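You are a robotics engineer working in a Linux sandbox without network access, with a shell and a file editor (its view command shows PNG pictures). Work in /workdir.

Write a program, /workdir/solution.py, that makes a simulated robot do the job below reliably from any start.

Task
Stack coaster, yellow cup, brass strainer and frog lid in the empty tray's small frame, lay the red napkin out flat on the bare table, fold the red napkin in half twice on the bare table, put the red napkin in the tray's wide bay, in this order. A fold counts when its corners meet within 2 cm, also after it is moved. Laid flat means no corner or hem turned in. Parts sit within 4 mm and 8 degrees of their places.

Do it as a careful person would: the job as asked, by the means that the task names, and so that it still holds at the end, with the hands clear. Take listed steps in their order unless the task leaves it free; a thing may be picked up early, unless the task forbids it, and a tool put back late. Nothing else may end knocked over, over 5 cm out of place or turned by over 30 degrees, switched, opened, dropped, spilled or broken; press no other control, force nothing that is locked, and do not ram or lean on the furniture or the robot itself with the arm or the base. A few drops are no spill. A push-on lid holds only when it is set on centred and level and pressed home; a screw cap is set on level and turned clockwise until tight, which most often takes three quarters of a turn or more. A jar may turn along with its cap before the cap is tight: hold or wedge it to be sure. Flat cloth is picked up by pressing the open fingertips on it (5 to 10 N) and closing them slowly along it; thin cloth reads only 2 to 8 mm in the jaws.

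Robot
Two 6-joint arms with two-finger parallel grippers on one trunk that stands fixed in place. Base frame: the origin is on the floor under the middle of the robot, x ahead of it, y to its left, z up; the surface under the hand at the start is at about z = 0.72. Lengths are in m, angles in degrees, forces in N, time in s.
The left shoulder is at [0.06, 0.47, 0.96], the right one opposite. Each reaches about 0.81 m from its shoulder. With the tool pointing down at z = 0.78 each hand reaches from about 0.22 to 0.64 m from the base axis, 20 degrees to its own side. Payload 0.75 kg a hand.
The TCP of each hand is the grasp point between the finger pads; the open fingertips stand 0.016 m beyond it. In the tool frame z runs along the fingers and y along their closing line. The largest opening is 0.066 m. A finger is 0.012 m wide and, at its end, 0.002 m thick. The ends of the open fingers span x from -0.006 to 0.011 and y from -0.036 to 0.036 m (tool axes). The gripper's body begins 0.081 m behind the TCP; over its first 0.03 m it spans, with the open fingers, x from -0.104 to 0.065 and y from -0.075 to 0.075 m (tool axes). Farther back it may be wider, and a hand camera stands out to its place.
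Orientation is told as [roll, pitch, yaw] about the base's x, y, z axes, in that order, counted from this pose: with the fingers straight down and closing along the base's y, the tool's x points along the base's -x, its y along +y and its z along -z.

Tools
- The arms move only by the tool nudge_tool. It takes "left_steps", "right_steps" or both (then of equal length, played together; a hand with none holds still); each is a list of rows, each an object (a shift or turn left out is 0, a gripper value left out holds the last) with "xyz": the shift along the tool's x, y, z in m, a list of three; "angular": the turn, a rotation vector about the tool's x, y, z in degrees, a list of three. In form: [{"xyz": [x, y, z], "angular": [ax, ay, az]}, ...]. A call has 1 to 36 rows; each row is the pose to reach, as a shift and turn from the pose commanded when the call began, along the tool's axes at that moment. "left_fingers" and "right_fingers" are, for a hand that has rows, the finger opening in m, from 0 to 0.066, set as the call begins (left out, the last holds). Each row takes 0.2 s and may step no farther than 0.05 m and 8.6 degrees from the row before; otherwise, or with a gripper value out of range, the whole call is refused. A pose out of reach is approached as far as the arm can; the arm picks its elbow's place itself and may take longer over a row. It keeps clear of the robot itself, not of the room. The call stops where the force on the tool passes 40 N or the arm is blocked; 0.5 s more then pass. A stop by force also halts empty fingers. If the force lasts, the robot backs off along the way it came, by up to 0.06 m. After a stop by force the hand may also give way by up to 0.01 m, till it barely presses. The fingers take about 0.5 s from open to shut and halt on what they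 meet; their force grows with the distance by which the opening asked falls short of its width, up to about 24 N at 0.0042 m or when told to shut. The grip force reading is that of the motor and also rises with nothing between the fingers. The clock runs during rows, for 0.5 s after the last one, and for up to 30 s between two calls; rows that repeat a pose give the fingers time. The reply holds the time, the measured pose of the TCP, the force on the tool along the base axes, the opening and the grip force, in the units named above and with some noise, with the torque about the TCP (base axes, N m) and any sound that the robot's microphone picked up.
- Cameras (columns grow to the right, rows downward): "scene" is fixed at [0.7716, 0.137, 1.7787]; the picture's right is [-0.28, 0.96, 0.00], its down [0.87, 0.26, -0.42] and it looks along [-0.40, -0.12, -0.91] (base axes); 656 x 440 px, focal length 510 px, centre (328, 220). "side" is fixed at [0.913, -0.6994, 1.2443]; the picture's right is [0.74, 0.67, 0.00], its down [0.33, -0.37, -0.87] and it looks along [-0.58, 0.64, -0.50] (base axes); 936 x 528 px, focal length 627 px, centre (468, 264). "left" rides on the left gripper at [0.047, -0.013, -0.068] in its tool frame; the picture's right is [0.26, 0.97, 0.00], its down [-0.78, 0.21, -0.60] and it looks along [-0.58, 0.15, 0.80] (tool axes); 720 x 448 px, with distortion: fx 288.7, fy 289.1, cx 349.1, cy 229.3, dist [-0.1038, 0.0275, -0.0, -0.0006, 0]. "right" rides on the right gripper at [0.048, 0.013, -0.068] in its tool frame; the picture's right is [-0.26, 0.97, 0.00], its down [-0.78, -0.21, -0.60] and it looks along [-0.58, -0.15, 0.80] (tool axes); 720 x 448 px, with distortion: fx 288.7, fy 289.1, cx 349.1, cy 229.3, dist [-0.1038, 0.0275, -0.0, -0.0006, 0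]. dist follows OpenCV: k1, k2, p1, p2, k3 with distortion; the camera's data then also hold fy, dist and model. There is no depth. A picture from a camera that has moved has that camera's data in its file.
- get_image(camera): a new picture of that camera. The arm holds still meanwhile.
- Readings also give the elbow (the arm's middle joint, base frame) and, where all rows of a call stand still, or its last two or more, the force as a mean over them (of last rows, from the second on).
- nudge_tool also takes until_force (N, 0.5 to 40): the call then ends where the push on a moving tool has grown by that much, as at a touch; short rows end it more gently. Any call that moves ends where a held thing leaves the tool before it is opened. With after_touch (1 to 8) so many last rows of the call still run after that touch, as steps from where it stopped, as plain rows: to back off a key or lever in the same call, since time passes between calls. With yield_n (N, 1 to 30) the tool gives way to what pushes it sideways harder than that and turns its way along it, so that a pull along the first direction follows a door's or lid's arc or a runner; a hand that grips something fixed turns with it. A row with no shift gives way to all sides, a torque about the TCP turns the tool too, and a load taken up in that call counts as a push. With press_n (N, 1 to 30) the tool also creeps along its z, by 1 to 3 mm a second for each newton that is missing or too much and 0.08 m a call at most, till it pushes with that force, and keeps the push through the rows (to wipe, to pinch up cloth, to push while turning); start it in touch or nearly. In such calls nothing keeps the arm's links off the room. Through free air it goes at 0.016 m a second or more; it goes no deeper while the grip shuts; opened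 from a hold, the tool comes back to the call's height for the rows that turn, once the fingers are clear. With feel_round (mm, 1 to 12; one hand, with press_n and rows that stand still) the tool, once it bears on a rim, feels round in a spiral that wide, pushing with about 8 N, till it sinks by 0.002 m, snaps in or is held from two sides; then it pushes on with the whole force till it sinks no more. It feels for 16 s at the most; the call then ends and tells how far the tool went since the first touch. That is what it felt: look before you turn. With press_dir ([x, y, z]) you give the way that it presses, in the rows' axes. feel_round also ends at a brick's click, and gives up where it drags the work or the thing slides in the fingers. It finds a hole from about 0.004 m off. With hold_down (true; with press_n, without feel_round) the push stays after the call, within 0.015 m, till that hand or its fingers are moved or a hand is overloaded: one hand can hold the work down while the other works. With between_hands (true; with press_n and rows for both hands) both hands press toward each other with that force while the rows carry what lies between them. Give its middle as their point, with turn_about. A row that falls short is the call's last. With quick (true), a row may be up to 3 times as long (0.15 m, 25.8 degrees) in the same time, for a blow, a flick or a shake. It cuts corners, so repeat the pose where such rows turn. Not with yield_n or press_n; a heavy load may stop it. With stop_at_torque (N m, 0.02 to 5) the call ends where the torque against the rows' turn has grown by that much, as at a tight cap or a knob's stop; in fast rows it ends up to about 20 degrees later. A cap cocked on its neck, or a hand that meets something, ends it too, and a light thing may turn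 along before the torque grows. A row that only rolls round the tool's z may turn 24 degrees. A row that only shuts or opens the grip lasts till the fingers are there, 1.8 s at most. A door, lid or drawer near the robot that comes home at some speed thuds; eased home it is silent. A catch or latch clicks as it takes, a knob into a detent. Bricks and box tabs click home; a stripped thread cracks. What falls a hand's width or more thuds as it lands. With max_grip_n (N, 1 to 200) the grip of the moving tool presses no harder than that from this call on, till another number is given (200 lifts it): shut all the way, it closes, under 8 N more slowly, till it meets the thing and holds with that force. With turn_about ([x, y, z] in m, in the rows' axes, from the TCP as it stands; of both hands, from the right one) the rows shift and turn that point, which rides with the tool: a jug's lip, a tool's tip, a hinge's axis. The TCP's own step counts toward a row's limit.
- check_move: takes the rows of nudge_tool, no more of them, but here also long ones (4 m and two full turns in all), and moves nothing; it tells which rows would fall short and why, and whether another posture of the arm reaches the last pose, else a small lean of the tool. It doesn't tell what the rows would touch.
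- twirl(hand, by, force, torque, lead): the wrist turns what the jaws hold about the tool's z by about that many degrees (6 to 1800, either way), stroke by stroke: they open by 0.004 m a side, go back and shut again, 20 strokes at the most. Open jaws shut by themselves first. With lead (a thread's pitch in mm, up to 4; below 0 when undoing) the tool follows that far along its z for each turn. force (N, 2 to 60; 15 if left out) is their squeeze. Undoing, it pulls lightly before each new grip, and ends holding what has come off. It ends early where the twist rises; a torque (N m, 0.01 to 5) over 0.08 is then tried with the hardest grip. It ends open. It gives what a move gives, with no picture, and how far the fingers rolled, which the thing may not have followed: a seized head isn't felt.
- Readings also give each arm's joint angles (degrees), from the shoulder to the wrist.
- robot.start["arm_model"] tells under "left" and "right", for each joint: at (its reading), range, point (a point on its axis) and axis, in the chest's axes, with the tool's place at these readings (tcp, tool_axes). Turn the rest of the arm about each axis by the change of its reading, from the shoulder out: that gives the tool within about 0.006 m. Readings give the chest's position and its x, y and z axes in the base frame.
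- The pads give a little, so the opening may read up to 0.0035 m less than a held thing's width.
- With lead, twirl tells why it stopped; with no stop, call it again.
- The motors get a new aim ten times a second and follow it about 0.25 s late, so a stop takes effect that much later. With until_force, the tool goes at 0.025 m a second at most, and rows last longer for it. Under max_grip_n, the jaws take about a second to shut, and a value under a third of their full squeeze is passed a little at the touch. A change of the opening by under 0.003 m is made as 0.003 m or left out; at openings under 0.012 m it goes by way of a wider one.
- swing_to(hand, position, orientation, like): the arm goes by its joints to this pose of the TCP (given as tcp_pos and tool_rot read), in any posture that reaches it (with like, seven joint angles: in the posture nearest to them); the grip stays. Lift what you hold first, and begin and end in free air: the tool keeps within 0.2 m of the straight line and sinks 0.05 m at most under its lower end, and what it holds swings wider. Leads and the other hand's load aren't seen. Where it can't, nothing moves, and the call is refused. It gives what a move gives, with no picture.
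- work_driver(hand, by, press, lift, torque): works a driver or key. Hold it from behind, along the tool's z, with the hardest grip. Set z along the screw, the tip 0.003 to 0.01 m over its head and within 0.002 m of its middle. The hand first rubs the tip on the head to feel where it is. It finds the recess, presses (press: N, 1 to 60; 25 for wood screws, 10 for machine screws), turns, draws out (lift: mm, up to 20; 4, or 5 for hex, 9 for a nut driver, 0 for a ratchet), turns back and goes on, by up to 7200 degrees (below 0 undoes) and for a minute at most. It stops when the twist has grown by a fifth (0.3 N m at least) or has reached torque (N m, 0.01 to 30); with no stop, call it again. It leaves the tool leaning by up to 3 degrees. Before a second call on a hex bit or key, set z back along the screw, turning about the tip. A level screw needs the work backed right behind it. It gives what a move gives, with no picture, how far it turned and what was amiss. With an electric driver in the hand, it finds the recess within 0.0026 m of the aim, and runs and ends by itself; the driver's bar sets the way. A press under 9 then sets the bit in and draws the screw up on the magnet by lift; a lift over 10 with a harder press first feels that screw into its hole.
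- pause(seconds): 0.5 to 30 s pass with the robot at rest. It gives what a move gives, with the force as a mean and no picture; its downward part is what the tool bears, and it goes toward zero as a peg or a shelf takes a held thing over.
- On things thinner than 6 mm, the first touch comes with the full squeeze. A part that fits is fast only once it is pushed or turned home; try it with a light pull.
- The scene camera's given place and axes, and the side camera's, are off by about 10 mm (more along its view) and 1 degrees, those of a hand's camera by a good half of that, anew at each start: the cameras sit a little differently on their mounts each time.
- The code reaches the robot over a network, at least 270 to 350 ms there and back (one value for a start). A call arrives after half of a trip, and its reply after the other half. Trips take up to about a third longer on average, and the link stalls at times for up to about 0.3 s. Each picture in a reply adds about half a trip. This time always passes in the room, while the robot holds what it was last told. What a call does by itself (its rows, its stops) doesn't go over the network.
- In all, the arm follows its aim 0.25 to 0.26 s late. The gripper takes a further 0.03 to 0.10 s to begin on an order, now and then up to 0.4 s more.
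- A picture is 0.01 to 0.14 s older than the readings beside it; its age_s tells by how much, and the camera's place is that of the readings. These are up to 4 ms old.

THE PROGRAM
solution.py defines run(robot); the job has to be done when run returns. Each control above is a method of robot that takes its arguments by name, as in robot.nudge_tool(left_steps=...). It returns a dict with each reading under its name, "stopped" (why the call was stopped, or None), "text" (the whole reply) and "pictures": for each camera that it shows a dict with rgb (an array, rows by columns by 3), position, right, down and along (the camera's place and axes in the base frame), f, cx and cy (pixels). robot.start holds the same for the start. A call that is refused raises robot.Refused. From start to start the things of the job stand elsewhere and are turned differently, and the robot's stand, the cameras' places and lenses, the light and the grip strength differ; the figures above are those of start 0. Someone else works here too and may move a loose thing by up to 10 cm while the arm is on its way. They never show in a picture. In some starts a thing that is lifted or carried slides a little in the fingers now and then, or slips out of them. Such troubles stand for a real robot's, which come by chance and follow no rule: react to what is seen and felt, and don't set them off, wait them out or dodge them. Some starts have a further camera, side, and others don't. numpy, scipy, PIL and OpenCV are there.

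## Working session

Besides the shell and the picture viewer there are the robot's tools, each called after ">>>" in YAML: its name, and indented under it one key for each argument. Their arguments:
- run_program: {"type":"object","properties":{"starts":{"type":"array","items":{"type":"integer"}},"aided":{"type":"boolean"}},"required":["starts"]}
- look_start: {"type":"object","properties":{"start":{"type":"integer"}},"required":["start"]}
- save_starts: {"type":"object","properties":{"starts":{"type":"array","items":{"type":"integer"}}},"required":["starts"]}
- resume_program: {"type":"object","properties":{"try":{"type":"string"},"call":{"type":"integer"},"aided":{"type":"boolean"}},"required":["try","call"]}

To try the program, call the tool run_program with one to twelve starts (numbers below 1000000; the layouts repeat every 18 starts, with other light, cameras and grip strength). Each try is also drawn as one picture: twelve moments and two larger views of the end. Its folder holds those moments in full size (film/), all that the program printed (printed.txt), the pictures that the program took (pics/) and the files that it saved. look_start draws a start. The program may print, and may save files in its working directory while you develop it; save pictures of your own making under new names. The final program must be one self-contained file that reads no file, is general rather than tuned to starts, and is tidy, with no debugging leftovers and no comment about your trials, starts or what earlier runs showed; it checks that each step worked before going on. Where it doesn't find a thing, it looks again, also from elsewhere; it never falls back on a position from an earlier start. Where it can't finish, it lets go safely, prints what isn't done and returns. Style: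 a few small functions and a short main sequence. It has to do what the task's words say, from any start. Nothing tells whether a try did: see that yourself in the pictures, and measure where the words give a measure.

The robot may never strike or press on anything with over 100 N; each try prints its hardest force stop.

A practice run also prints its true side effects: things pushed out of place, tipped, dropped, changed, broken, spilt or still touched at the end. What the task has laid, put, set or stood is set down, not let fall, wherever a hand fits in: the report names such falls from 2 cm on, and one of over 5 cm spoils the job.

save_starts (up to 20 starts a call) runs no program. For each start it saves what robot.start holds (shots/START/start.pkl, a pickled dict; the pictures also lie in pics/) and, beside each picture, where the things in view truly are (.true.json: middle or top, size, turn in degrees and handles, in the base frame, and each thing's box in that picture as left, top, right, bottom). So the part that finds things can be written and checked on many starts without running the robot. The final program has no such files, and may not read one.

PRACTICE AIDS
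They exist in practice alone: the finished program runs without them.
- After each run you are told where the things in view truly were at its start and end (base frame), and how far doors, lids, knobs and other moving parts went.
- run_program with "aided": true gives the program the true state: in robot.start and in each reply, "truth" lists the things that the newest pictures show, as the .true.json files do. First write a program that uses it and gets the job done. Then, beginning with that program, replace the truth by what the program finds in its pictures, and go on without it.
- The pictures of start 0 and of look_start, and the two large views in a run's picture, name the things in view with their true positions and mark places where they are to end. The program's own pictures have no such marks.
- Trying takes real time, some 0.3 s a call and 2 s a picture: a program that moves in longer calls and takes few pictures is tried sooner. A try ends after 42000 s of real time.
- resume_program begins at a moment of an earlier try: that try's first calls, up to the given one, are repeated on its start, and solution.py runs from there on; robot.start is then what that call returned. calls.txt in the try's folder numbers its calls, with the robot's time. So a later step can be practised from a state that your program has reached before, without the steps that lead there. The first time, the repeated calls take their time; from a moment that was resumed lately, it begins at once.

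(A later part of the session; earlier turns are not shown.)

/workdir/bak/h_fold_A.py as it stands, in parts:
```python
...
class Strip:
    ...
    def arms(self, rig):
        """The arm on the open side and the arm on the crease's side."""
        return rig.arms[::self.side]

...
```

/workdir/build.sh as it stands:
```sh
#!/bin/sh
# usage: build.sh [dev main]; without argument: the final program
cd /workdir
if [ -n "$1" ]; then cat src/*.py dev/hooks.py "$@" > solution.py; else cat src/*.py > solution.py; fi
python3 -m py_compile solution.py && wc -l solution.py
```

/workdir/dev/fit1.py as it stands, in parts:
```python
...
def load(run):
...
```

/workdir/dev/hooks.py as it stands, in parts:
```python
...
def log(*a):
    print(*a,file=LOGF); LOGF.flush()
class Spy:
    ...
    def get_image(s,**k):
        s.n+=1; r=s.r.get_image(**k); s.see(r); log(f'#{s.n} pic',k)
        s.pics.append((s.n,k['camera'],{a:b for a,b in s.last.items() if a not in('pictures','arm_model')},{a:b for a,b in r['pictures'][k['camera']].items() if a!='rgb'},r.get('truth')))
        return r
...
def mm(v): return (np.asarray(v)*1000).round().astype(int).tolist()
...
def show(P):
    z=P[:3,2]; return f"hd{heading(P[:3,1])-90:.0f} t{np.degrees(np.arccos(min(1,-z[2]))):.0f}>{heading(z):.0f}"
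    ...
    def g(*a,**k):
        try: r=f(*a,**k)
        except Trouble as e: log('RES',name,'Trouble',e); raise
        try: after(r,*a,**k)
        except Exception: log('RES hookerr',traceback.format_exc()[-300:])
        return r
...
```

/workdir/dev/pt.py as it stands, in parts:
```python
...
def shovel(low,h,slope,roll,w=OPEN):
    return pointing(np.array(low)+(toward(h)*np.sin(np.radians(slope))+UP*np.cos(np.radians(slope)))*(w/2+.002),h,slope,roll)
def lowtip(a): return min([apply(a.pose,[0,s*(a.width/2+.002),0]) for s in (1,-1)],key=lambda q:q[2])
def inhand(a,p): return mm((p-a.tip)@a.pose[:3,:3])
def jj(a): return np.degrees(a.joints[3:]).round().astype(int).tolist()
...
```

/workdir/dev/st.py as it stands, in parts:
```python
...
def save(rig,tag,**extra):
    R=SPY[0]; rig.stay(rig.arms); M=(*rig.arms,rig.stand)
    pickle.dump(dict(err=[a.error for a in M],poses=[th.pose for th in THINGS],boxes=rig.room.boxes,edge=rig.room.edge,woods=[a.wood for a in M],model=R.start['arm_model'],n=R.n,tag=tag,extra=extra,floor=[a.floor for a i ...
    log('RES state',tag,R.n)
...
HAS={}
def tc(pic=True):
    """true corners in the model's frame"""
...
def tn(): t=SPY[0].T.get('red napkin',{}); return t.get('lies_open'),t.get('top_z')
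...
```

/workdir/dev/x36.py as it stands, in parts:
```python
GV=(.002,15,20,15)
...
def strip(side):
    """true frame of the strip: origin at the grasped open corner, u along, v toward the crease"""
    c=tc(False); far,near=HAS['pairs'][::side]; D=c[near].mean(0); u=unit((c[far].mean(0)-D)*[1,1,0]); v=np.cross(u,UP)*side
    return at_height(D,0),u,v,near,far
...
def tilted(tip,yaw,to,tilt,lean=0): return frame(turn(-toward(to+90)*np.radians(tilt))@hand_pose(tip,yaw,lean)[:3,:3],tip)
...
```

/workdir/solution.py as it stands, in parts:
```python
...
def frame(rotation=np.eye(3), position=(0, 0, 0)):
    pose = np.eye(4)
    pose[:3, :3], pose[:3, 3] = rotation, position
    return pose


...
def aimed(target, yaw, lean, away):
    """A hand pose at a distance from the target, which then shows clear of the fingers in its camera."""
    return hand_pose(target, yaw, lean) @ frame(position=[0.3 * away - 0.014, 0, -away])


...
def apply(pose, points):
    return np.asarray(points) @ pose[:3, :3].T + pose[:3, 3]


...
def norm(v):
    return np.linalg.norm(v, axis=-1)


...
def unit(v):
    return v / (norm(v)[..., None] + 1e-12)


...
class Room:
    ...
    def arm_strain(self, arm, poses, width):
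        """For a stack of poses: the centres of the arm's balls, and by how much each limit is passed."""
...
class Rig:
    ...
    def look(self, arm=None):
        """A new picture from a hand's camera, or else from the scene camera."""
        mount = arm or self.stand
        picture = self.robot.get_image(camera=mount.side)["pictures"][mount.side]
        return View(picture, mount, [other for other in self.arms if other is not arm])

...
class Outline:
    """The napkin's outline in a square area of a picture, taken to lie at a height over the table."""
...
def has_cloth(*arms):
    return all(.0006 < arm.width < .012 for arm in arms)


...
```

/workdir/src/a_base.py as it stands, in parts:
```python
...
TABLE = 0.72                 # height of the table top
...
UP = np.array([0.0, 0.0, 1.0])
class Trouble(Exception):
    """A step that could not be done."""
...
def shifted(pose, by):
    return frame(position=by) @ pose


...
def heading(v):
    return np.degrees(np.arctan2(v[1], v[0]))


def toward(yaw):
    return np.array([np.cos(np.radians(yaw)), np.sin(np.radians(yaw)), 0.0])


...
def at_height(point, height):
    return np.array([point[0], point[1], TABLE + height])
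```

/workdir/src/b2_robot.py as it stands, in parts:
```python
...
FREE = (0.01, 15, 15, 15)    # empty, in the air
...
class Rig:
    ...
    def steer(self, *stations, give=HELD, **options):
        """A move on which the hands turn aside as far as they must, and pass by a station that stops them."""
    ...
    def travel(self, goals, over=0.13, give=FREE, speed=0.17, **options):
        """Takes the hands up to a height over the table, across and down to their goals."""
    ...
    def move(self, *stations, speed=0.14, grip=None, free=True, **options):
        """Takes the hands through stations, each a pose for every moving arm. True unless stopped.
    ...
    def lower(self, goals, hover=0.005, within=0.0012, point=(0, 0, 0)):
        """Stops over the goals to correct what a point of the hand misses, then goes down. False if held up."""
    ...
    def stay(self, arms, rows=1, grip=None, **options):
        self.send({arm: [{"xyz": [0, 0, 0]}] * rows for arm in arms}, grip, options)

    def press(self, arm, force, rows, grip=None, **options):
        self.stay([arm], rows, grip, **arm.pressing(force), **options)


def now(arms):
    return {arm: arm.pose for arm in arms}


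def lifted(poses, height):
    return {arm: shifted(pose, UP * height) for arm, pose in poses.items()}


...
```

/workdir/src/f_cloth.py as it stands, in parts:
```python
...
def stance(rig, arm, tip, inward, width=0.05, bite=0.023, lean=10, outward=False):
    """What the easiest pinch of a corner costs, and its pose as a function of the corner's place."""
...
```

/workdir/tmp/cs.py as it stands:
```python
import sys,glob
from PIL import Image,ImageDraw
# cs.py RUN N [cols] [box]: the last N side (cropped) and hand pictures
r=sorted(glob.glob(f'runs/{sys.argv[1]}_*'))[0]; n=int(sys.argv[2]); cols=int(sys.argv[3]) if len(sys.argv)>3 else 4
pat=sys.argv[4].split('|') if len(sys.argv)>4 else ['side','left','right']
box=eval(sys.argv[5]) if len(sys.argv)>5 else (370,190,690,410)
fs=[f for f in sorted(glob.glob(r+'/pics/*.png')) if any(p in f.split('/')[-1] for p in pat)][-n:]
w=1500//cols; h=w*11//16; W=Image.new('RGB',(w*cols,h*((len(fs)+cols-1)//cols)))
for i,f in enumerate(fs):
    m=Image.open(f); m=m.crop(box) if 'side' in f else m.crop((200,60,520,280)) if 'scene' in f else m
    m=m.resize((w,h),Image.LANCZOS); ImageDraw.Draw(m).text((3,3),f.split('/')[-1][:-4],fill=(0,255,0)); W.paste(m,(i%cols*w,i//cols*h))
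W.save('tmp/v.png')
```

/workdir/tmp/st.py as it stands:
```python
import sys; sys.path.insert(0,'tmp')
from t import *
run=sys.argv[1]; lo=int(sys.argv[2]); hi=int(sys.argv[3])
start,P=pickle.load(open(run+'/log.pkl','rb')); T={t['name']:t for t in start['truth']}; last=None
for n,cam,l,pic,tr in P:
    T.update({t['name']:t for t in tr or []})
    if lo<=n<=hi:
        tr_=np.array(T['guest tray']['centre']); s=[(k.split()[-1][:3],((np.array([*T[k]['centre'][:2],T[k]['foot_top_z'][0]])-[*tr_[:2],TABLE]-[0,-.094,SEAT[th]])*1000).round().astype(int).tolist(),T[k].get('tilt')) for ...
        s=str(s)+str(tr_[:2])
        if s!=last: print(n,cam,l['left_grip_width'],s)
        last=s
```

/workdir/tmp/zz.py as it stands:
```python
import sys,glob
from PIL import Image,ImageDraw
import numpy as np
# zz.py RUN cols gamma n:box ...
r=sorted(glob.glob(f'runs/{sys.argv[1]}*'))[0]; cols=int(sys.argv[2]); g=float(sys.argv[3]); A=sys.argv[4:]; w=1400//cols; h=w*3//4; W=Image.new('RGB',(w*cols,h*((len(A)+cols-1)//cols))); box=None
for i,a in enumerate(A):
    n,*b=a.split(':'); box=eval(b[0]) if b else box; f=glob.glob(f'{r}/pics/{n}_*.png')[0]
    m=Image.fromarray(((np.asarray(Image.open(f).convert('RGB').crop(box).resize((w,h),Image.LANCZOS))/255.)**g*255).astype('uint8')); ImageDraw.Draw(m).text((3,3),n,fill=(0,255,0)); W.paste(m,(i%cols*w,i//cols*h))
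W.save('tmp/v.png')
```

```bash
cd /workdir && cat > dev/x40.py <<'E'
def beak(R,rig,B,idx,inward,q,UV):
    c0=tc(False); d=toward(inward); m=c0[idx].mean(0); tip=at_height(m+d*(min(c0[idx]@d)-m@d),0); w=q.get('w',.064)
    cost,pose=stance(rig,B,tip,inward,w,q.get('bite',.026),q.get('lean',10)); g=pose(tip)
    rig.travel({B:shifted(g,UP*.04)},over=.1,grip=w,max_grip_n=200); rig.lower({B:g},hover=.014,within=.002); rig.press(B,6,3); L=[show(g),UV(B.tip-g[:3,3])]
    for n in q.get('ws',(0,0)): rig.press(B,5,2,grip=n)
    c=tc(); R.get_image(camera=B.side); L+=['shut',B.width,UV(c[idx]-tip)]
    if q.get('lift'):
        p=B.pose; rig.move({B:shifted(p,UP*q['lift']+d*q.get('fwd',0))},speed=.05); rig.move({B:shifted(g,UP*.004)},speed=.05)
    elif q.get('unload',1): rig.move({B:shifted(B.pose,UP*.008)},speed=.04)
    rig.stay([B],grip=q.get('wo',.018)); c=tc(); L+=['open',UV(B.tip-g[:3,3]),UV(c[idx]-tip)]
    rig.steer(lifted(now([B]),.06),give=FREE,speed=.06); c=tc(); R.get_image(camera=B.side); log('RES beak',*L,'left',UV(c[idx]-tip),tn())
def ds(R,rig,Q):
    side=Q.get('side',1); A,B=rig.arms[::side]
    for q in Q.get('qs',[{}]):
        c0=tc(); D,u,v,near,far=strip(side); UV=lambda p:mm(np.asarray(p)@np.array([u,v,UP]).T); log('RES pair',UV(c0[near]-D),q)
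        beak(R,rig,B,near,heading(u+v),q,UV); rig.steer({B:shifted(B.pose,v*.06-u*.12+UP*.04)},give=FREE); c0=tc(False); edge=at_height(c0[near[1]],0)
        w,slope,h=q.get('wg',.05),q.get('slope',33),heading(v)+side*q.get('skew',0); z=q.get('zc',.002)
        F=lambda a,d,zz:{A:shovel(edge+u*(a-.0025)+v*d+UP*zz,h,slope,90*side,w)}; a0,a1,d1=q.get('path',(0,.014,.018))
        rig.travel(F(a0,-.025,.05),over=.12,grip=w); rig.move(F(a0,-.018,.02),speed=.06); rig.move(F(a0,-.014,.01),speed=.04); tc(); R.get_image(camera=A.side); L=[UV(lowtip(A)-edge)]
        rig.move(F(a0,-.008,z),speed=.02,free=False); L.append(UV(lowtip(A)-edge))
        rig.move(F(a0+.004,.004,z),F(a1,d1,z),speed=.03,free=False); R.get_image(camera=A.side); L.append((UV(lowtip(A)-edge),UV((tc()-c0)[near])))
        log('RES scoop',*L); rig.stay([A],grip=0,max_grip_n=200); c=tc(); R.get_image(camera=A.side)
        log('RES   w',A.width,'tip',UV(A.tip-edge),'moved',UV((c-c0)[near]),'in',[inhand(A,p) for p in c[near]],jj(A)); HAS['ridge']=(edge+u*.04,u,v)
        p0=A.pose; rig.move({A:shifted(p0,UP*.03)},speed=.05); c=tc(); R.get_image(camera=A.side); log('RES   lifted',[inhand(A,p) for p in c[near]],mm(c[near][:,2]-TABLE))
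        if min(c[near][:,2])>TABLE+.02 and not q.get('test'): rig.move({A:p0},speed=.05); return
        rig.move({A:shifted(p0,-v*.01-UP*.012)},speed=.05); rig.stay([A],grip=.02); rig.move({A:shifted(A.pose,-v*.04)},speed=.04); rig.steer(lifted(now([A]),.06),{A:shifted(A.pose,UP*.1+u*.16)},give=FREE)
    raise Trouble('no pair')
def fb(R,rig,Q):
    side=Q.get('side',1); A,B=rig.arms[::side]
    for q in Q.get('fq',[]):
        c0=tc(); D,u,v,near,far=strip(side); UV=lambda p:mm(np.asarray(p)@np.array([-u,v,UP]).T); log('RES far pair',UV(c0[far]-at_height(c0[far].mean(0),0)),q)
        beak(R,rig,A,far,heading(v-u),q,UV)
E
./build.sh dev/st.py dev/pt.py dev/x36.py dev/x40.py
echo "dict(do='fb ds',fq=[dict(ws=(.04,.022),wo=.026),dict()],qs=[dict(test=1),dict(test=1,bite=.03,w=.066,lift=.03)])" > dev/q.txt
```

```text
2014 solution.py
```

>>> resume_program:
  try: "runs/185_start77"
  call: 248
  aided: true

```text
start 77: the program ran to its end; ended at 582 s after 104 calls; force stops 0; side effects: none; picture: runs/188_start77/film.png
truly, at the start (base frame, m): wooden coaster middle [0.535, 0.364, 0.728], turned 6.0 degrees; yellow guest cup middle [0.655, 0.22, 0.745], turned 102.0 degrees; brass strainer middle [0.438, 0.171, 0.736], turned 28.0 degrees; frog lid middle [0.332, 0.219, 0.737], turned -62.0 degrees; red napkin middle [0.416, -0.261, 0.738], its own corners [[0.35, -0.178, 0.749], [0.328, -0.314, 0.748], [0.483, -0.345, 0.725], [0.498, -0.195, 0.73]], 31% lying open; bare table top [0.493, 0.14, 0.72], turned -90.0 degrees; tray's wide bay top [0.385, 0.464, 0.726], turned -90.0 degrees; guest tray middle [0.385, 0.42, 0.728], turned -90.0 degrees; bamboo dish middle [0.419, -0.262, 0.731], turned -97.0 degrees; spare wooden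 slat middle [0.692, 0.485, 0.886], turned -90.0 degrees; white tea cup middle [0.702, 0.558, 0.872], turned 145.0 degrees; purple-banded tea cup middle [0.665, 0.635, 0.876], turned 171.0 degrees; white-rimmed tasting cup middle [0.795, 0.253, 0.754], turned -160.0 degrees
truly, at the end (base frame, m): wooden coaster middle [0.385, 0.326, 0.734], turned 90.0 degrees; yellow guest cup middle [0.386, 0.325, 0.765], turned 50.0 degrees; brass strainer middle [0.385, 0.324, 0.784], turned 41.0 degrees; frog lid middle [0.385, 0.323, 0.811], turned -25.0 degrees; red napkin middle [0.476, 0.027, 0.725], its own corners [[0.445, 0.18, 0.729], [0.45, 0.168, 0.724], [0.379, -0.067, 0.739], [0.397, -0.061, 0.728]], 49% lying open; bare table top [0.493, 0.14, 0.72], turned -90.0 degrees; tray's wide bay top [0.385, 0.464, 0.726], turned -90.0 degrees; bamboo dish middle [0.419, -0.262, 0.731], turned -97.0 degrees; box lid middle [0.62, -0.43, 0.806], turned -85.0 degrees; gift box middle [0.62, -0.43, 0.768], turned -85.0 degrees; guest tray middle [0.385, 0.42, 0.728], turned -90.0 degrees; tea serving jug middle [0.813, -0.169, 0.764], turned -130.0 degrees; moss-glazed tasting cup middle [0.799, 0.069, 0.754], turned 150.0 degrees; black tasting cup middle [0.824, -0.03, 0.756], turned 125.0 degrees; white-rimmed tasting cup middle [0.795, 0.253, 0.754], turned -160.0 degrees; slop bowl middle [0.83, -0.35, 0.755], turned -90.0 degrees
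```

```bash
cd /workdir; grep ^RES runs/188_*/dev.txt | cut -c1-330; ls runs/188_*/pics | tr '\n' ' '
```

```text
RES Q dict(do='fb ds',fq=[dict(ws=(.04,.022),wo=.026),dict()],qs=[dict(test=1),dict(test=1,bite=.03,w=.066,lift=.03)])
RES far pair [[5, 6, 2], [-5, -6, 1]] {'ws': (0.04, 0.022), 'wo': 0.026}
RES beak hd-58 t10>-58 [2, 1, 1] shut 0.0221 [[11, 9, 6], [0, 0, 1]] open [1, -2, 1] [[11, 9, 2], [0, -2, 1]] left [[11, 9, 2], [0, -2, 1]] (0.49, 0.743)
RES far pair [[5, 5, 2], [-5, -5, 1]] {}
RES beak hd-57 t10>-57 [-2, -5, 1] shut 0.0022 [[11, 13, 1], [2, 5, 11]] open [-3, -3, 4] [[11, 7, 4], [2, 1, 12]] left [[11, 7, 4], [2, 1, 12]] (0.49, 0.743)
RES pair [[2, 2, 7], [-2, -2, 1]] {'test': 1}
RES beak hd33 t10>33 [1, 0, 2] shut 0.0022 [[9, -2, 18], [8, -1, 0]] open [-1, -4, 2] [[3, -3, 21], [4, -4, 1]] left [[-1, -4, 19], [-1, -7, 1]] (0.49, 0.747)
RES scoop [-4, -13, 9] [-3, -9, 3] ([6, 11, 3], [[3, -2, 1], [10, 16, 0]])
RES   w 0.0023 tip [14, 33, 24] moved [[16, 4, 18], [17, 36, 18]] in [[3, -4, -29], [4, -3, 5]] [-73, 47, 20]
RES   lifted [[3, -4, -29], [4, -2, 6]] [60, 42]
RES pair [[-3, -10, 20], [3, 10, 1]] {'test': 1, 'bite': 0.03, 'w': 0.066, 'lift': 0.03}
RES beak hd34 t10>34 [-1, 0, 1] shut 0.0025 [[9, 2, 10], [21, 15, 7]] open [3, 3, 10] [[17, -2, 16], [26, 13, 16]] left [[13, -8, 23], [24, 6, 14]] (0.47, 0.752)
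RES scoop [-3, -13, 11] [-3, -9, 2] ([1, 7, 2], [[0, 1, 1], [0, 0, 1]])
RES   w 0.0094 tip [13, 33, 25] moved [[6, 15, 16], [4, 15, 15]] in [[-18, -6, -35], [-10, -7, -18]] [-77, 46, 26]
RES   lifted [[-20, -6, -35], [-10, -7, -19]] [61, 51]
RES Trouble no pair
290_side.json 290_side.png 297_side.json 297_side.png 298_left.json 298_left.png 301_side.json 301_side.png 303_side.json 303_side.png 304_left.json 304_left.png 305_side.json 305_side.png 314_side.json 314_side.png 315_left.json 315_left.png 318_side.json 318_side.png 320_side.json 320_side.png 321_left.json 321_left.png 322_side.json 322_side.png 331_side.json 331_side.png 332_right.json 332_right.png 335_side.json 335_side.png 337_side.json 337_side.png 338_right.json 338_right.png 343_side.json 343_side.png 344_left.json 344_left.png 347_left.json 347_left.png 348_side.json 348_side.png 350_side.json 350_side.png 351_left.json 351_left.png 354_side.json 354_side.png 355_left.json 355_left.png 360_side.json 360_side.png 367_side.json 367_side.png 368_right.json 368_right.png 372_side.json 372_side.png 375_side.json 375_side.png 376_right.json 376_right.png 381_side.json 381_side.png 382_left.json 382_left.png 385_left.json 385_left.png 386_side.json 386_side.png 388_side.json 388_side.png 389_left.json 389_left.png 391_side.json 391_side.png 392_left.json 392_left.png 397_side.json 397_side.png 
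```

```bash
cd /workdir && python3 tmp/zz.py 188 4 0.7 298:220,100,500,310 304 332 338 344:200,120,560,390 347 351 368:220,100,500,310 376 382:200,120,560,390 385 389
```

```text
(no output)
```

View /workdir/tmp/v.png

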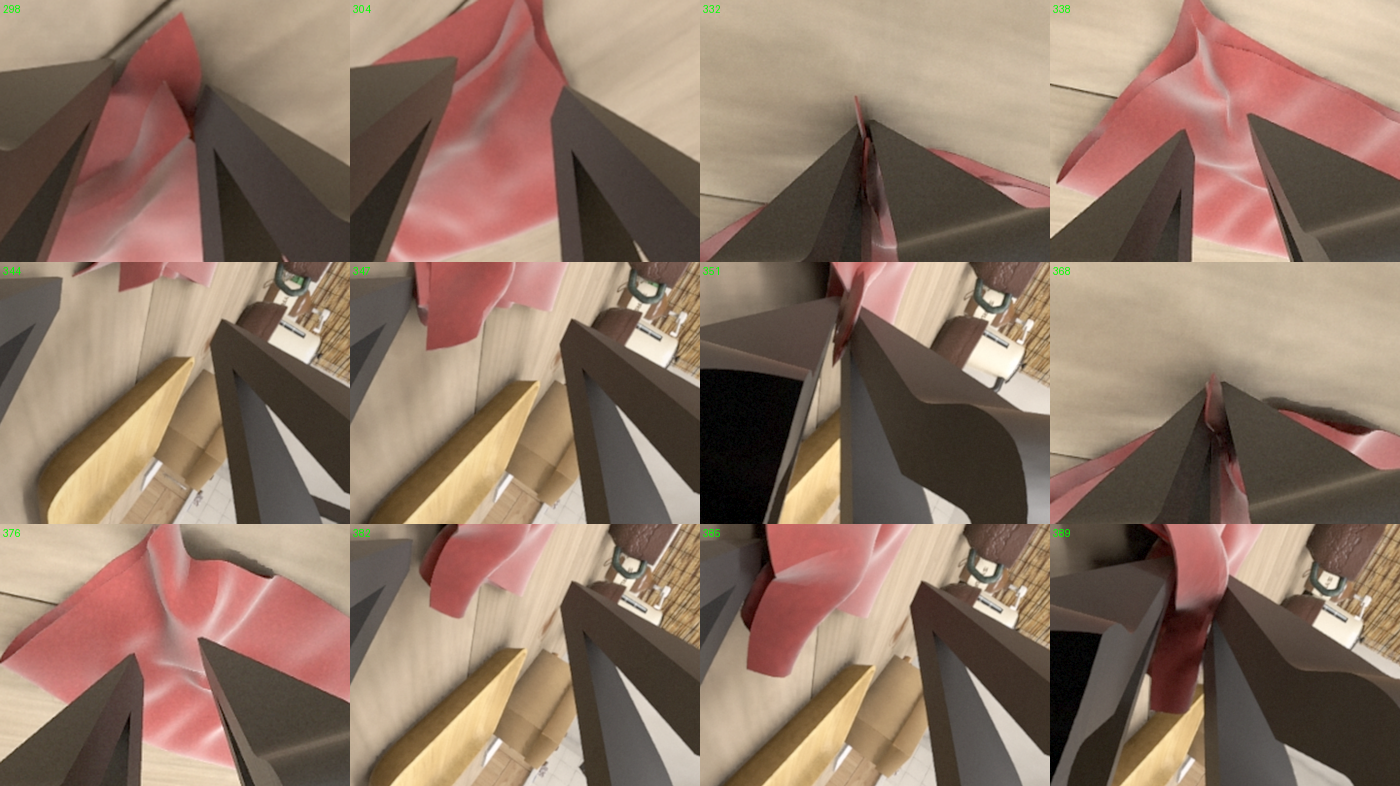

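```bash
cd /workdir
cat > dev/x41.py <<'E'
def strip2(side):
    c=tc(False); o=HAS['o1']; far,near=HAS.get('pairs',[[o[1],o[0]],[o[3],o[2]]])[::side]; D=c[near].mean(0); u=unit((c[far].mean(0)-D)*[1,1,0])
    return at_height(D,0),u,np.cross(UP,u)*side,near,far
def km(R,rig,Q):
    side=Q.get('side',1); A,B=rig.arms[::side]; c0=tc(); D,u,v,near,far=HAS['fr']=strip2(side); UV=lambda p:mm(np.asarray(p)@np.array([u,v,UP]).T)
    log('RES pair',mm(D),round(heading(u)),UV(c0[near]-D),UV(c0[far]-D))
    guess=D+v*.14; rig.travel({A:aimed(guess,heading(-u),20,.09)},grip=.04); ol=Outline(rig.look(A),guess,.07,.006)
    rim=ol.rim[ol.real&(norm((ol.rim-guess)[:,:2])<.06)]; end=min(rim[rim@v>max(rim@v)-.025]@u); out=max(rim[rim@u<end+.035]@v); M=at_height(u*end+v*out,0); log('RES M',UV(M-D)); HAS['M']=M
    w,tilt=Q.get('wM',.032),Q.get('tilt',25)
    def P(d,z,lean):
        g=tilted([0,0,0],heading(-u),heading(-v),tilt,lean); low=min([apply(g,[x,y*(w/2+.002),0]) for x in (-.006,.011) for y in (1,-1)],key=lambda q:q[2])
        return shifted(g,M+u*Q.get('along',.024)+v*d+UP*z-low)
    lean=next((l for l in range(5,46,5) if rig.room.arm_strain(A,P(.012,0,l)[None],w)[1].max()<-.002),45)
    rig.steer({A:P(.012,.03,lean)},give=GV,grip=w); rig.lower({A:P(.008,.001,lean)},hover=.012,within=.003); rig.move({A:P(-Q.get('deep',.002),.001,lean)},speed=.04,free=False); tc()
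    rig.stay([A],grip=0,max_grip_n=200); c=tc(); R.get_image(camera=A.side); log('RES M pinch',A.width,lean,UV(A.tip-M),UV(A.tip-D),'moved',UV((c-c0)[near]))
    if not has_cloth(A): raise Trouble('no cloth')
def kd(R,rig,Q):
    side=Q.get('side',1); A,B=rig.arms[::side]; D,u,v,near,far=HAS['fr']; c0=tc(False); UV=lambda p:mm(np.asarray(p)@np.array([u,v,UP]).T); W=lambda a,b,z:D+u*a+v*b+UP*z
    a0=(A.tip-D)@u; MH=lambda a,b,z,yaw=25,t=45:{A:tilted(W(a0+a,b,z),heading(-u)+side*yaw,heading(-v)-side*30,t)}
    slope,w,h=Q.get('slope',45),Q.get('wg',.05),heading(u)+side*Q.get('skew',-10)
    F=lambda p,back=0:{B:shovel(p,h,slope,90*side,w)@frame(position=[0,0,-back])}
    rig.travel(F(W(.02,.04,.003),.07),over=.12,grip=w); log('RES hand',show(B.pose))
    for a,b,z in Q.get('lifts',[(.008,.125,.04),(.02,.105,.07),(.03,.09,.09)]):
        rig.steer(MH(a,b,z),give=GV,speed=.06); c=tc(); R.get_image(camera=B.side); log('RES lift',UV(A.tip-D),UV(c[near]-D),UV((c-c0)[far]))
    R.get_image(camera='scene'); T=at_height(c[near].mean(0),0); e=unit((A.tip-u*.02-T)*[1,1,0]); n=np.cross(e,UP)*side; G=lambda s,d,z=Q.get('zc',.002):T+e*s+n*d+UP*z
    s0,d0=Q.get('enter',(.042,.016)); rig.steer(F(G(s0,d0),.04),give=(.001,3,3,3),speed=.06); rig.move(F(G(s0,d0-.012,.004)),F(G(s0,d0)),speed=.04,free=False)
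    c=tc(); R.get_image(camera=B.side); log('RES enter',UV(lowtip(B)-T),UV(c[near]-T))
    s1,d1=Q.get('trace',(.02,.018)); rig.move(F(G(s1,d1)),speed=.03,free=False); c=tc(); R.get_image(camera=B.side); log('RES trace',UV(lowtip(B)-T),UV(c[near]-T))
    rig.stay([B],grip=0,max_grip_n=200); c=tc(); R.get_image(camera=B.side); log('RES shut',B.width,UV(B.tip-T),UV(c[near]-T),'in',[inhand(B,p) for p in c[near]],jj(B))
    rig.steer({**MH(.03,(B.tip-D)@v+.1,.07,50),B:shifted(B.pose,UP*.04)},give=GV,speed=.05); c=tc(); R.get_image(camera=B.side); R.get_image(camera='scene'); log('RES lifted',[inhand(B,p) for p in c[near]],UV(c[near]-T),UV(A.tip-B.tip))
    save(rig,'kd',o1=HAS['o1'],fr=HAS['fr'])
E
./build.sh dev/st.py dev/pt.py dev/x36.py dev/x41.py
cat > tmp/q1.py <<'E'
import sys; sys.path.insert(0,'/workdir'); import os; os.chdir('/tmp')
from solution import *
for side in (1,-1):
    p=shovel([.46,-.09*side,.722],90*side,45,90*side,.05); print(show(p),p[:3,:3].round(2))
E
python3 tmp/q1.py; echo "dict(do='km kd')" > dev/q.txt
```

```text
2013 solution.py
hd0 t45>90 [[-1.   -0.    0.  ]
 [ 0.    0.71  0.71]
 [-0.    0.71 -0.71]]
hd0 t45>-90 [[-1.    0.    0.  ]
 [-0.    0.71 -0.71]
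 [-0.   -0.71 -0.71]]
```

>>> resume_program:
  try: "runs/167_start77"
  call: 225
  aided: true

```text
start 77: the program ran to its end; ended at 466 s after 40 calls; force stops 2, the hardest at 43 N; side effects: guest napkin is still touched; picture: runs/189_start77/film.png
truly, at the start (base frame, m): wooden coaster middle [0.535, 0.364, 0.728], turned 6.0 degrees; yellow guest cup middle [0.655, 0.22, 0.745], turned 102.0 degrees; brass strainer middle [0.438, 0.171, 0.736], turned 28.0 degrees; frog lid middle [0.332, 0.219, 0.737], turned -62.0 degrees; red napkin middle [0.416, -0.261, 0.738], its own corners [[0.35, -0.178, 0.749], [0.328, -0.314, 0.748], [0.483, -0.345, 0.725], [0.498, -0.195, 0.73]], 31% lying open; bare table top [0.493, 0.14, 0.72], turned -90.0 degrees; tray's wide bay top [0.385, 0.464, 0.726], turned -90.0 degrees; guest tray middle [0.385, 0.42, 0.728], turned -90.0 degrees; bamboo dish middle [0.419, -0.262, 0.731], turned -97.0 degrees; spare wooden slat middle [0.692, 0.485, 0.886], turned -90.0 degrees; white tea cup middle [0.702, 0.558, 0.872], turned 145.0 degrees; purple-banded tea cup middle [0.665, 0.635, 0.876], turned 171.0 degrees; white-rimmed tasting cup middle [0.795, 0.253, 0.754], turned -160.0 degrees
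truly, at the end (base frame, m): wooden coaster middle [0.385, 0.326, 0.734], turned 90.0 degrees; yellow guest cup middle [0.386, 0.325, 0.765], turned 50.0 degrees; brass strainer middle [0.385, 0.324, 0.784], turned 41.0 degrees; frog lid middle [0.385, 0.323, 0.811], turned -25.0 degrees; red napkin middle [0.372, 0.049, 0.737], its own corners [[0.441, 0.184, 0.73], [0.431, 0.179, 0.723], [0.437, -0.045, 0.791], [0.429, -0.041, 0.785]], 40% lying open; bare table top [0.493, 0.14, 0.72], turned -90.0 degrees; tray's wide bay top [0.385, 0.464, 0.726], turned -90.0 degrees; bamboo dish middle [0.419, -0.262, 0.731], turned -97.0 degrees; moss-glazed tasting cup middle [0.799, 0.069, 0.754], turned 150.0 degrees; black tasting cup middle [0.824, -0.03, 0.756], turned 125.0 degrees; tea serving jug middle [0.813, -0.169, 0.764], turned -130.0 degrees; gift box middle [0.62, -0.43, 0.768], turned -85.0 degrees; box lid middle [0.62, -0.43, 0.806], turned -85.0 degrees; wooden tea tray middle [0.815, 0.115, 0.73], turned -91.0 degrees
```

```bash
cd /workdir; grep ^RES runs/189_*/dev.txt | cut -c1-330; python3 tmp/cs.py 189 24 5 'side|right|scene|left'
```

```text
RES Q dict(do='km kd')
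RES pair [469, -65, 720] 95 [[3, -1, 7], [-3, 1, 3]] [[281, -6, 12], [275, 6, 4]]
RES M [-20, 130, 0]
RES M pinch 0.002 10 [11, -19, 14] [-9, 111, 14] moved [[1, -1, 0], [0, -1, 0]]
RES hand hd6 t42>91
RES lift [57, 36, 25] [[71, -65, 5], [65, -72, 2]] [[50, 41, -3], [43, 35, -1]]
RES lift [0, 123, 79] [[-16, 43, 6], [-27, 38, 1]] [[-23, 13, -2], [-22, 12, -1]]
RES lift [20, 87, 91] [[-14, 42, 3], [-26, 38, 1]] [[-23, 13, -2], [-22, 12, -1]]
RES enter [22, 26, 1] [[22, -7, 20], [13, -18, 25]]
RES trace [25, 18, 1] [[31, -17, 18], [22, -27, 20]]
RES shut 0.0018 [44, 9, 19] [[44, -27, 19], [29, -29, 27]] in [[-35, 5, 4], [-40, 0, -12]] [84, 30, -31]
RES lifted [[-21, 18, -7], [-30, 19, -13]] [[52, -3, 66], [48, -12, 71]] [1, 71, 26]
RES state kd 265
```

View /workdir/tmp/v.png

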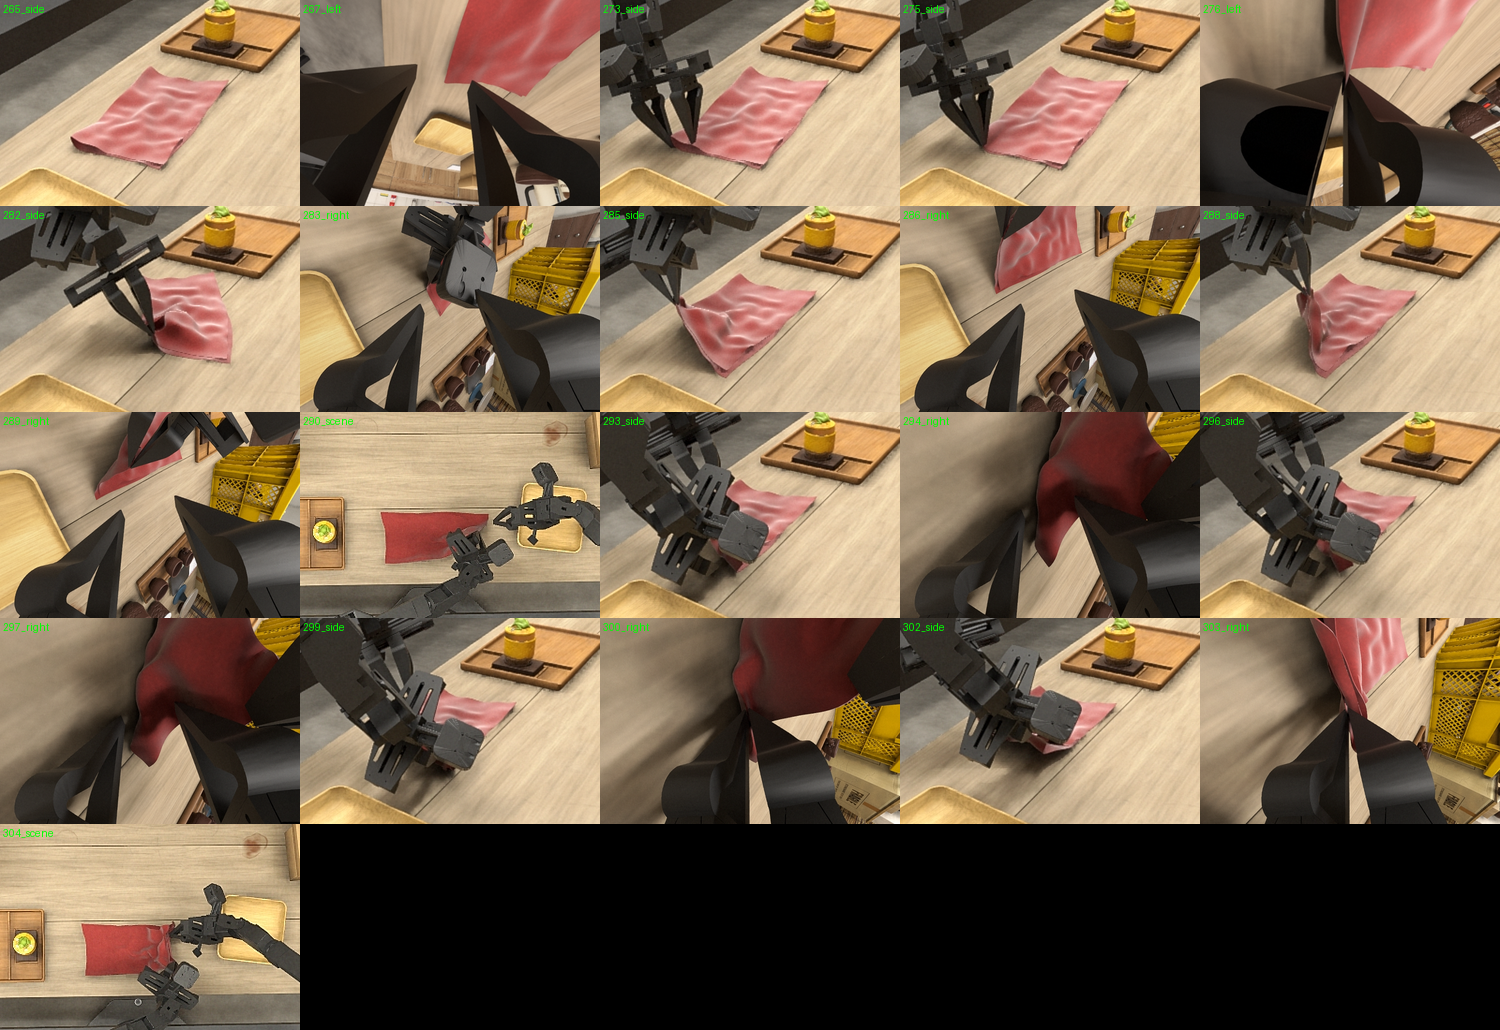

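```bash
cd /workdir && grep -n -A14 "RES hand" runs/189_*/dev.txt | cut -c1-420; python3 - <<'E'
import pickle
s,p=pickle.load(open('/workdir/runs/189_start77/log.pkl','rb'))
for n,cam,r,_,_ in p: print(n,cam,r.get('left_joint angles'),r.get('left_tool_rot'))
E
```

```text
33:RES hand hd6 t42>91
34-   ease 0.0 ['hd-51 t45>-25']
35-#241 t=441.1 rt=159 12 {} l:[0.4216, -0.0053, 0.7524][27.8, -33.6, -53.6] F[11.4, -11.1, -13.4] w0.002  
36-   miss l [ 84.1  65.9 -14.7]
37-#242 pic {'camera': 'side'}
38-#243 pic {'camera': 'right'}
39-RES lift [57, 36, 25] [[71, -65, 5], [65, -72, 2]] [[50, 41, -3], [43, 35, -1]]
40-   ease 0.0 ['hd-51 t45>-25']
41-#244 t=444.6 rt=167 9 {} l:[0.3415, -0.0675, 0.8054][27.1, -36.8, -67.1] F[3.6, -10.0, -6.4] w0.002  
42-   miss l [-17.1 -12.    8.5]
43-#245 pic {'camera': 'side'}
44-#246 pic {'camera': 'right'}
45-RES lift [0, 123, 79] [[-16, 43, 6], [-27, 38, 1]] [[-23, 13, -2], [-22, 12, -1]]
46-   ease 0.0 ['hd-51 t45>-25']
47-#247 t=447.1 rt=175 4 {} l:[0.3755, -0.0451, 0.8185][26.7, -35.8, -64.6] F[3.3, -10.2, -5.3] w0.002  
226 side [67.5, -14.1, 0.0, 118.8, 2.3, 75.6, -0.5] [-2.3, 0.2, -67.4]
228 left [58.0, 41.8, 0.0, 77.3, 15.1, 44.8, -32.5] [-3.3, -19.9, -80.7]
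234 side [67.8, 61.9, 0.0, 52.2, -24.0, 51.6, -3.3] [22.8, -10.2, -85.7]
236 side [67.8, 62.0, 0.0, 52.1, -23.9, 51.6, -3.3] [22.8, -10.2, -85.7]
237 left [67.8, 62.0, 0.0, 52.1, -23.9, 51.6, -3.3] [22.8, -10.2, -85.7]
242 side [63.2, 53.3, 0.0, 76.6, -60.4, 38.5, 63.5] [27.8, -33.6, -53.6]
243 right [63.2, 53.3, 0.0, 76.6, -60.4, 38.5, 63.5] [27.8, -33.6, -53.6]
245 side [71.8, 46.2, 0.0, 79.9, -60.1, 35.0, 59.2] [27.1, -36.8, -67.1]
246 right [71.8, 46.2, 0.0, 79.9, -60.1, 35.0, 59.2] [27.1, -36.8, -67.1]
248 side [67.6, 43.9, 0.0, 81.0, -57.0, 34.6, 54.4] [26.7, -35.8, -64.6]
249 right [67.6, 43.9, 0.0, 81.0, -57.0, 34.6, 54.4] [26.7, -35.8, -64.6]
250 scene [67.6, 43.9, 0.0, 81.0, -57.0, 34.6, 54.4] [26.7, -35.8, -64.6]
253 side [66.3, 43.6, 0.0, 81.4, -56.7, 34.8, 54.3] [26.7, -35.5, -63.1]
254 right [66.3, 43.6, 0.0, 81.4, -56.7, 34.8, 54.3] [26.7, -35.5, -63.1]
256 side [65.9, 43.5, 0.0, 81.5, -57.0, 34.9, 54.3] [27.0, -35.6, -62.9]
257 right [65.9, 43.5, 0.0, 81.5, -57.0, 34.9, 54.3] [27.0, -35.6, -62.9]
259 side [67.3, 43.4, 0.0, 81.5, -56.9, 34.7, 54.3] [26.8, -35.7, -64.4]
260 right [67.3, 43.4, 0.0, 81.5, -56.9, 34.7, 54.3] [26.8, -35.7, -64.4]
262 side [72.8, 43.4, 0.0, 86.2, -62.8, 37.3, 90.8] [7.6, -43.4, -32.7]
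263 right [72.8, 43.4, 0.0, 86.2, -62.8, 37.3, 90.8] [7.6, -43.4, -32.7]
264 scene [72.8, 43.4, 0.0, 86.2, -62.8, 37.3, 90.8] [7.6, -43.4, -32.7]
```

```bash
cd /workdir && sed -n 1,33p runs/189_*/dev.txt | cut -c1-420; grep -n "force\|stop" runs/189_*/dev.txt | cut -c1-300; sed -n '/^241/p' runs/189_*/calls.txt | cut -c1-1500
```

```text
RES Q dict(do='km kd')
state file /workdir/states/416.8_68_-15.pkl /workdir/states/416.8_68_-15.pkl
#226 pic {'camera': 'side'}
RES pair [469, -65, 720] 95 [[3, -1, 7], [-3, 1, 3]] [[281, -6, 12], [275, 6, 4]]
   ease 0.0 ['hd-85 t20>-85']
#227 t=420.7 rt=116 13 {'left_fingers': 0.04} l:[0.3279, -0.0285, 0.8107][-3.3, -19.9, -80.7] F[0.8, -0.9, 3.3] w0.04  
   miss l [ 0.4  4.  -5.1]
#228 pic {'camera': 'left'}
RES M [-20, 130, 0]
   ease 0.0 ['hd-85 t27>-18']
#229 t=423.2 rt=119 6 {'left_fingers': 0.032} l:[0.3357, -0.0855, 0.7698][22.6, -10.0, -86.3] F[-3.9, 12.2, 2.1] w0.032  
   miss l [-2.6 -4.7 -0. ]
#230 t=424.7 rt=120 3 {} l:[0.3457, -0.0784, 0.7514][22.8, -9.8, -85.9] F[0.2, -1.2, 2.4] w0.032  
   miss l [ 3.3  2.  -1.4]
#231 t=425.7 rt=121 1 {} l:[0.3418, -0.0794, 0.7489][22.8, -9.8, -85.8] F[-1.2, 4.0, 2.8] w0.032  
   miss l [-0.6  0.9 -2. ]
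#232 t=427.1 rt=122 3 {} l:[0.3439, -0.0821, 0.7448][22.8, -10.0, -85.7] F[-4.7, 11.9, 3.8] w0.032  
   miss l [ 1.5 -1.8  4. ]
#233 t=428.3 rt=124 2 {} l:[0.354, -0.0813, 0.7449][22.8, -10.2, -85.7] F[-5.8, 13.6, 3.6] w0.032  
   miss l [ 1.7 -1.9  4.1]
#234 pic {'camera': 'side'}
#235 t=430.0 rt=128 1 {'max_grip_n': 200, 'left_fingers': 0.0} l:[0.3541, -0.0814, 0.7449][22.8, -10.2, -85.7] F[-3.7, 12.0, 3.7] w0.002  ['left_mean force: [-5.15, 12.51, 3.08]', 'right_mean force: [1.44, 3.88, -0.71]']
#236 pic {'camera': 'side'}
#237 pic {'camera': 'left'}
RES M pinch 0.002 10 [11, -19, 14] [-9, 111, 14] moved [[1, -1, 0], [0, -1, 0]]
   ease 0.0 ['hd-5 t45>85']
#238 t=434.8 rt=140 23 {'right_fingers': 0.05} r:[0.3317, -0.1357, 0.8989][28.5, -2.0, 19.9] F[-9.2, -10.4, 11.3] w0.05  ['right hand out of reach, approached as far as the arm can: row 15 (row 15: the arm would meet the other arm; short by 0.015 m and 4.0 degrees)']
   miss r [-92.5 -50.6  98.9]
#239 t=436.2 rt=144 9 {'right_fingers': 0.05} r:[0.362, -0.1214, 0.8978][32.6, -3.8, 13.3] F[6.6, 3.8, 1.2] w0.05 stopped in row 4 (right hand): the force on the tool passed its limit at 43 N (the readings are from after the stop) (hand on the other arm); the commanded pose is now the measured one ['stopped in row 4 (right hand): the force on the tool passed its limit at 43 N (the readings are from after the stop) (h
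   miss r [-60.7 -35.   98.3]
#240 t=437.8 rt=149 7 {'right_fingers': 0.05} r:[0.3991, -0.1056, 0.8959][40.5, -3.8, 3.2] F[6.4, 4.1, 0.9] w0.0499 stopped in row 5 (right hand): the force on the tool passed its limit at 42 N (the readings are from after the stop) (hand on the other arm); the commanded pose is now the measured one ['stopped in row 5 (right hand): the force on the tool passed its limit at 42 N (the readings are from after the stop) 
   miss r [-21.4 -17.2  97.9]
RES hand hd6 t42>91
22:#235 t=430.0 rt=128 1 {'max_grip_n': 200, 'left_fingers': 0.0} l:[0.3541, -0.0814, 0.7449][22.8, -10.2, -85.7] F[-3.7, 12.0, 3.7] w0.002  ['left_mean force: [-5.15, 12.51, 3.08]', 'right_mean force: [1.44, 3.88, -0.71]']
29:#239 t=436.2 rt=144 9 {'right_fingers': 0.05} r:[0.362, -0.1214, 0.8978][32.6, -3.8, 13.3] F[6.6, 3.8, 1.2] w0.05 stopped in row 4 (right hand): the force on the tool passed its limit at 43 N (the readings are from after the stop) (hand on the other arm); the commanded pose is now the measured on
31:#240 t=437.8 rt=149 7 {'right_fingers': 0.05} r:[0.3991, -0.1056, 0.8959][40.5, -3.8, 3.2] F[6.4, 4.1, 0.9] w0.0499 stopped in row 5 (right hand): the force on the tool passed its limit at 42 N (the readings are from after the stop) (hand on the other arm); the commanded pose is now the measured 
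66:#258 t=459.5 rt=208 1 {'max_grip_n': 200, 'right_fingers': 0.0} r:[0.4112, -0.0559, 0.7444][43.8, -0.6, -4.8] F[-6.0, -4.8, 4.8] w0.0018  ['left_mean force: [1.83, -2.87, -3.68]', 'right_mean force: [-6.24, -5.33, 5.53]']
78:#265 t=465.4 rt=230 1 {} l:[0.3302, -0.0399, 0.8009][7.8, -43.4, -32.7] F[5.0, 2.4, 1.9] w0.0022 r:[0.4008, -0.0527, 0.7753][43.2, 0.2, -3.6] F[1.4, 5.1, -6.4] w0.0018  ['left_mean force: [4.33, 2.11, 1.3]', 'right_mean force: [1.54, 5.04, -6.84]']
241 441.1 s nudge_tool
```

```bash
cd /workdir && python3 tmp/zz.py 189 3 0.8 285:410,240,610,390 288 302 286:240,0,480,180 289 303:240,40,540,265
```

```text
(no output)
```

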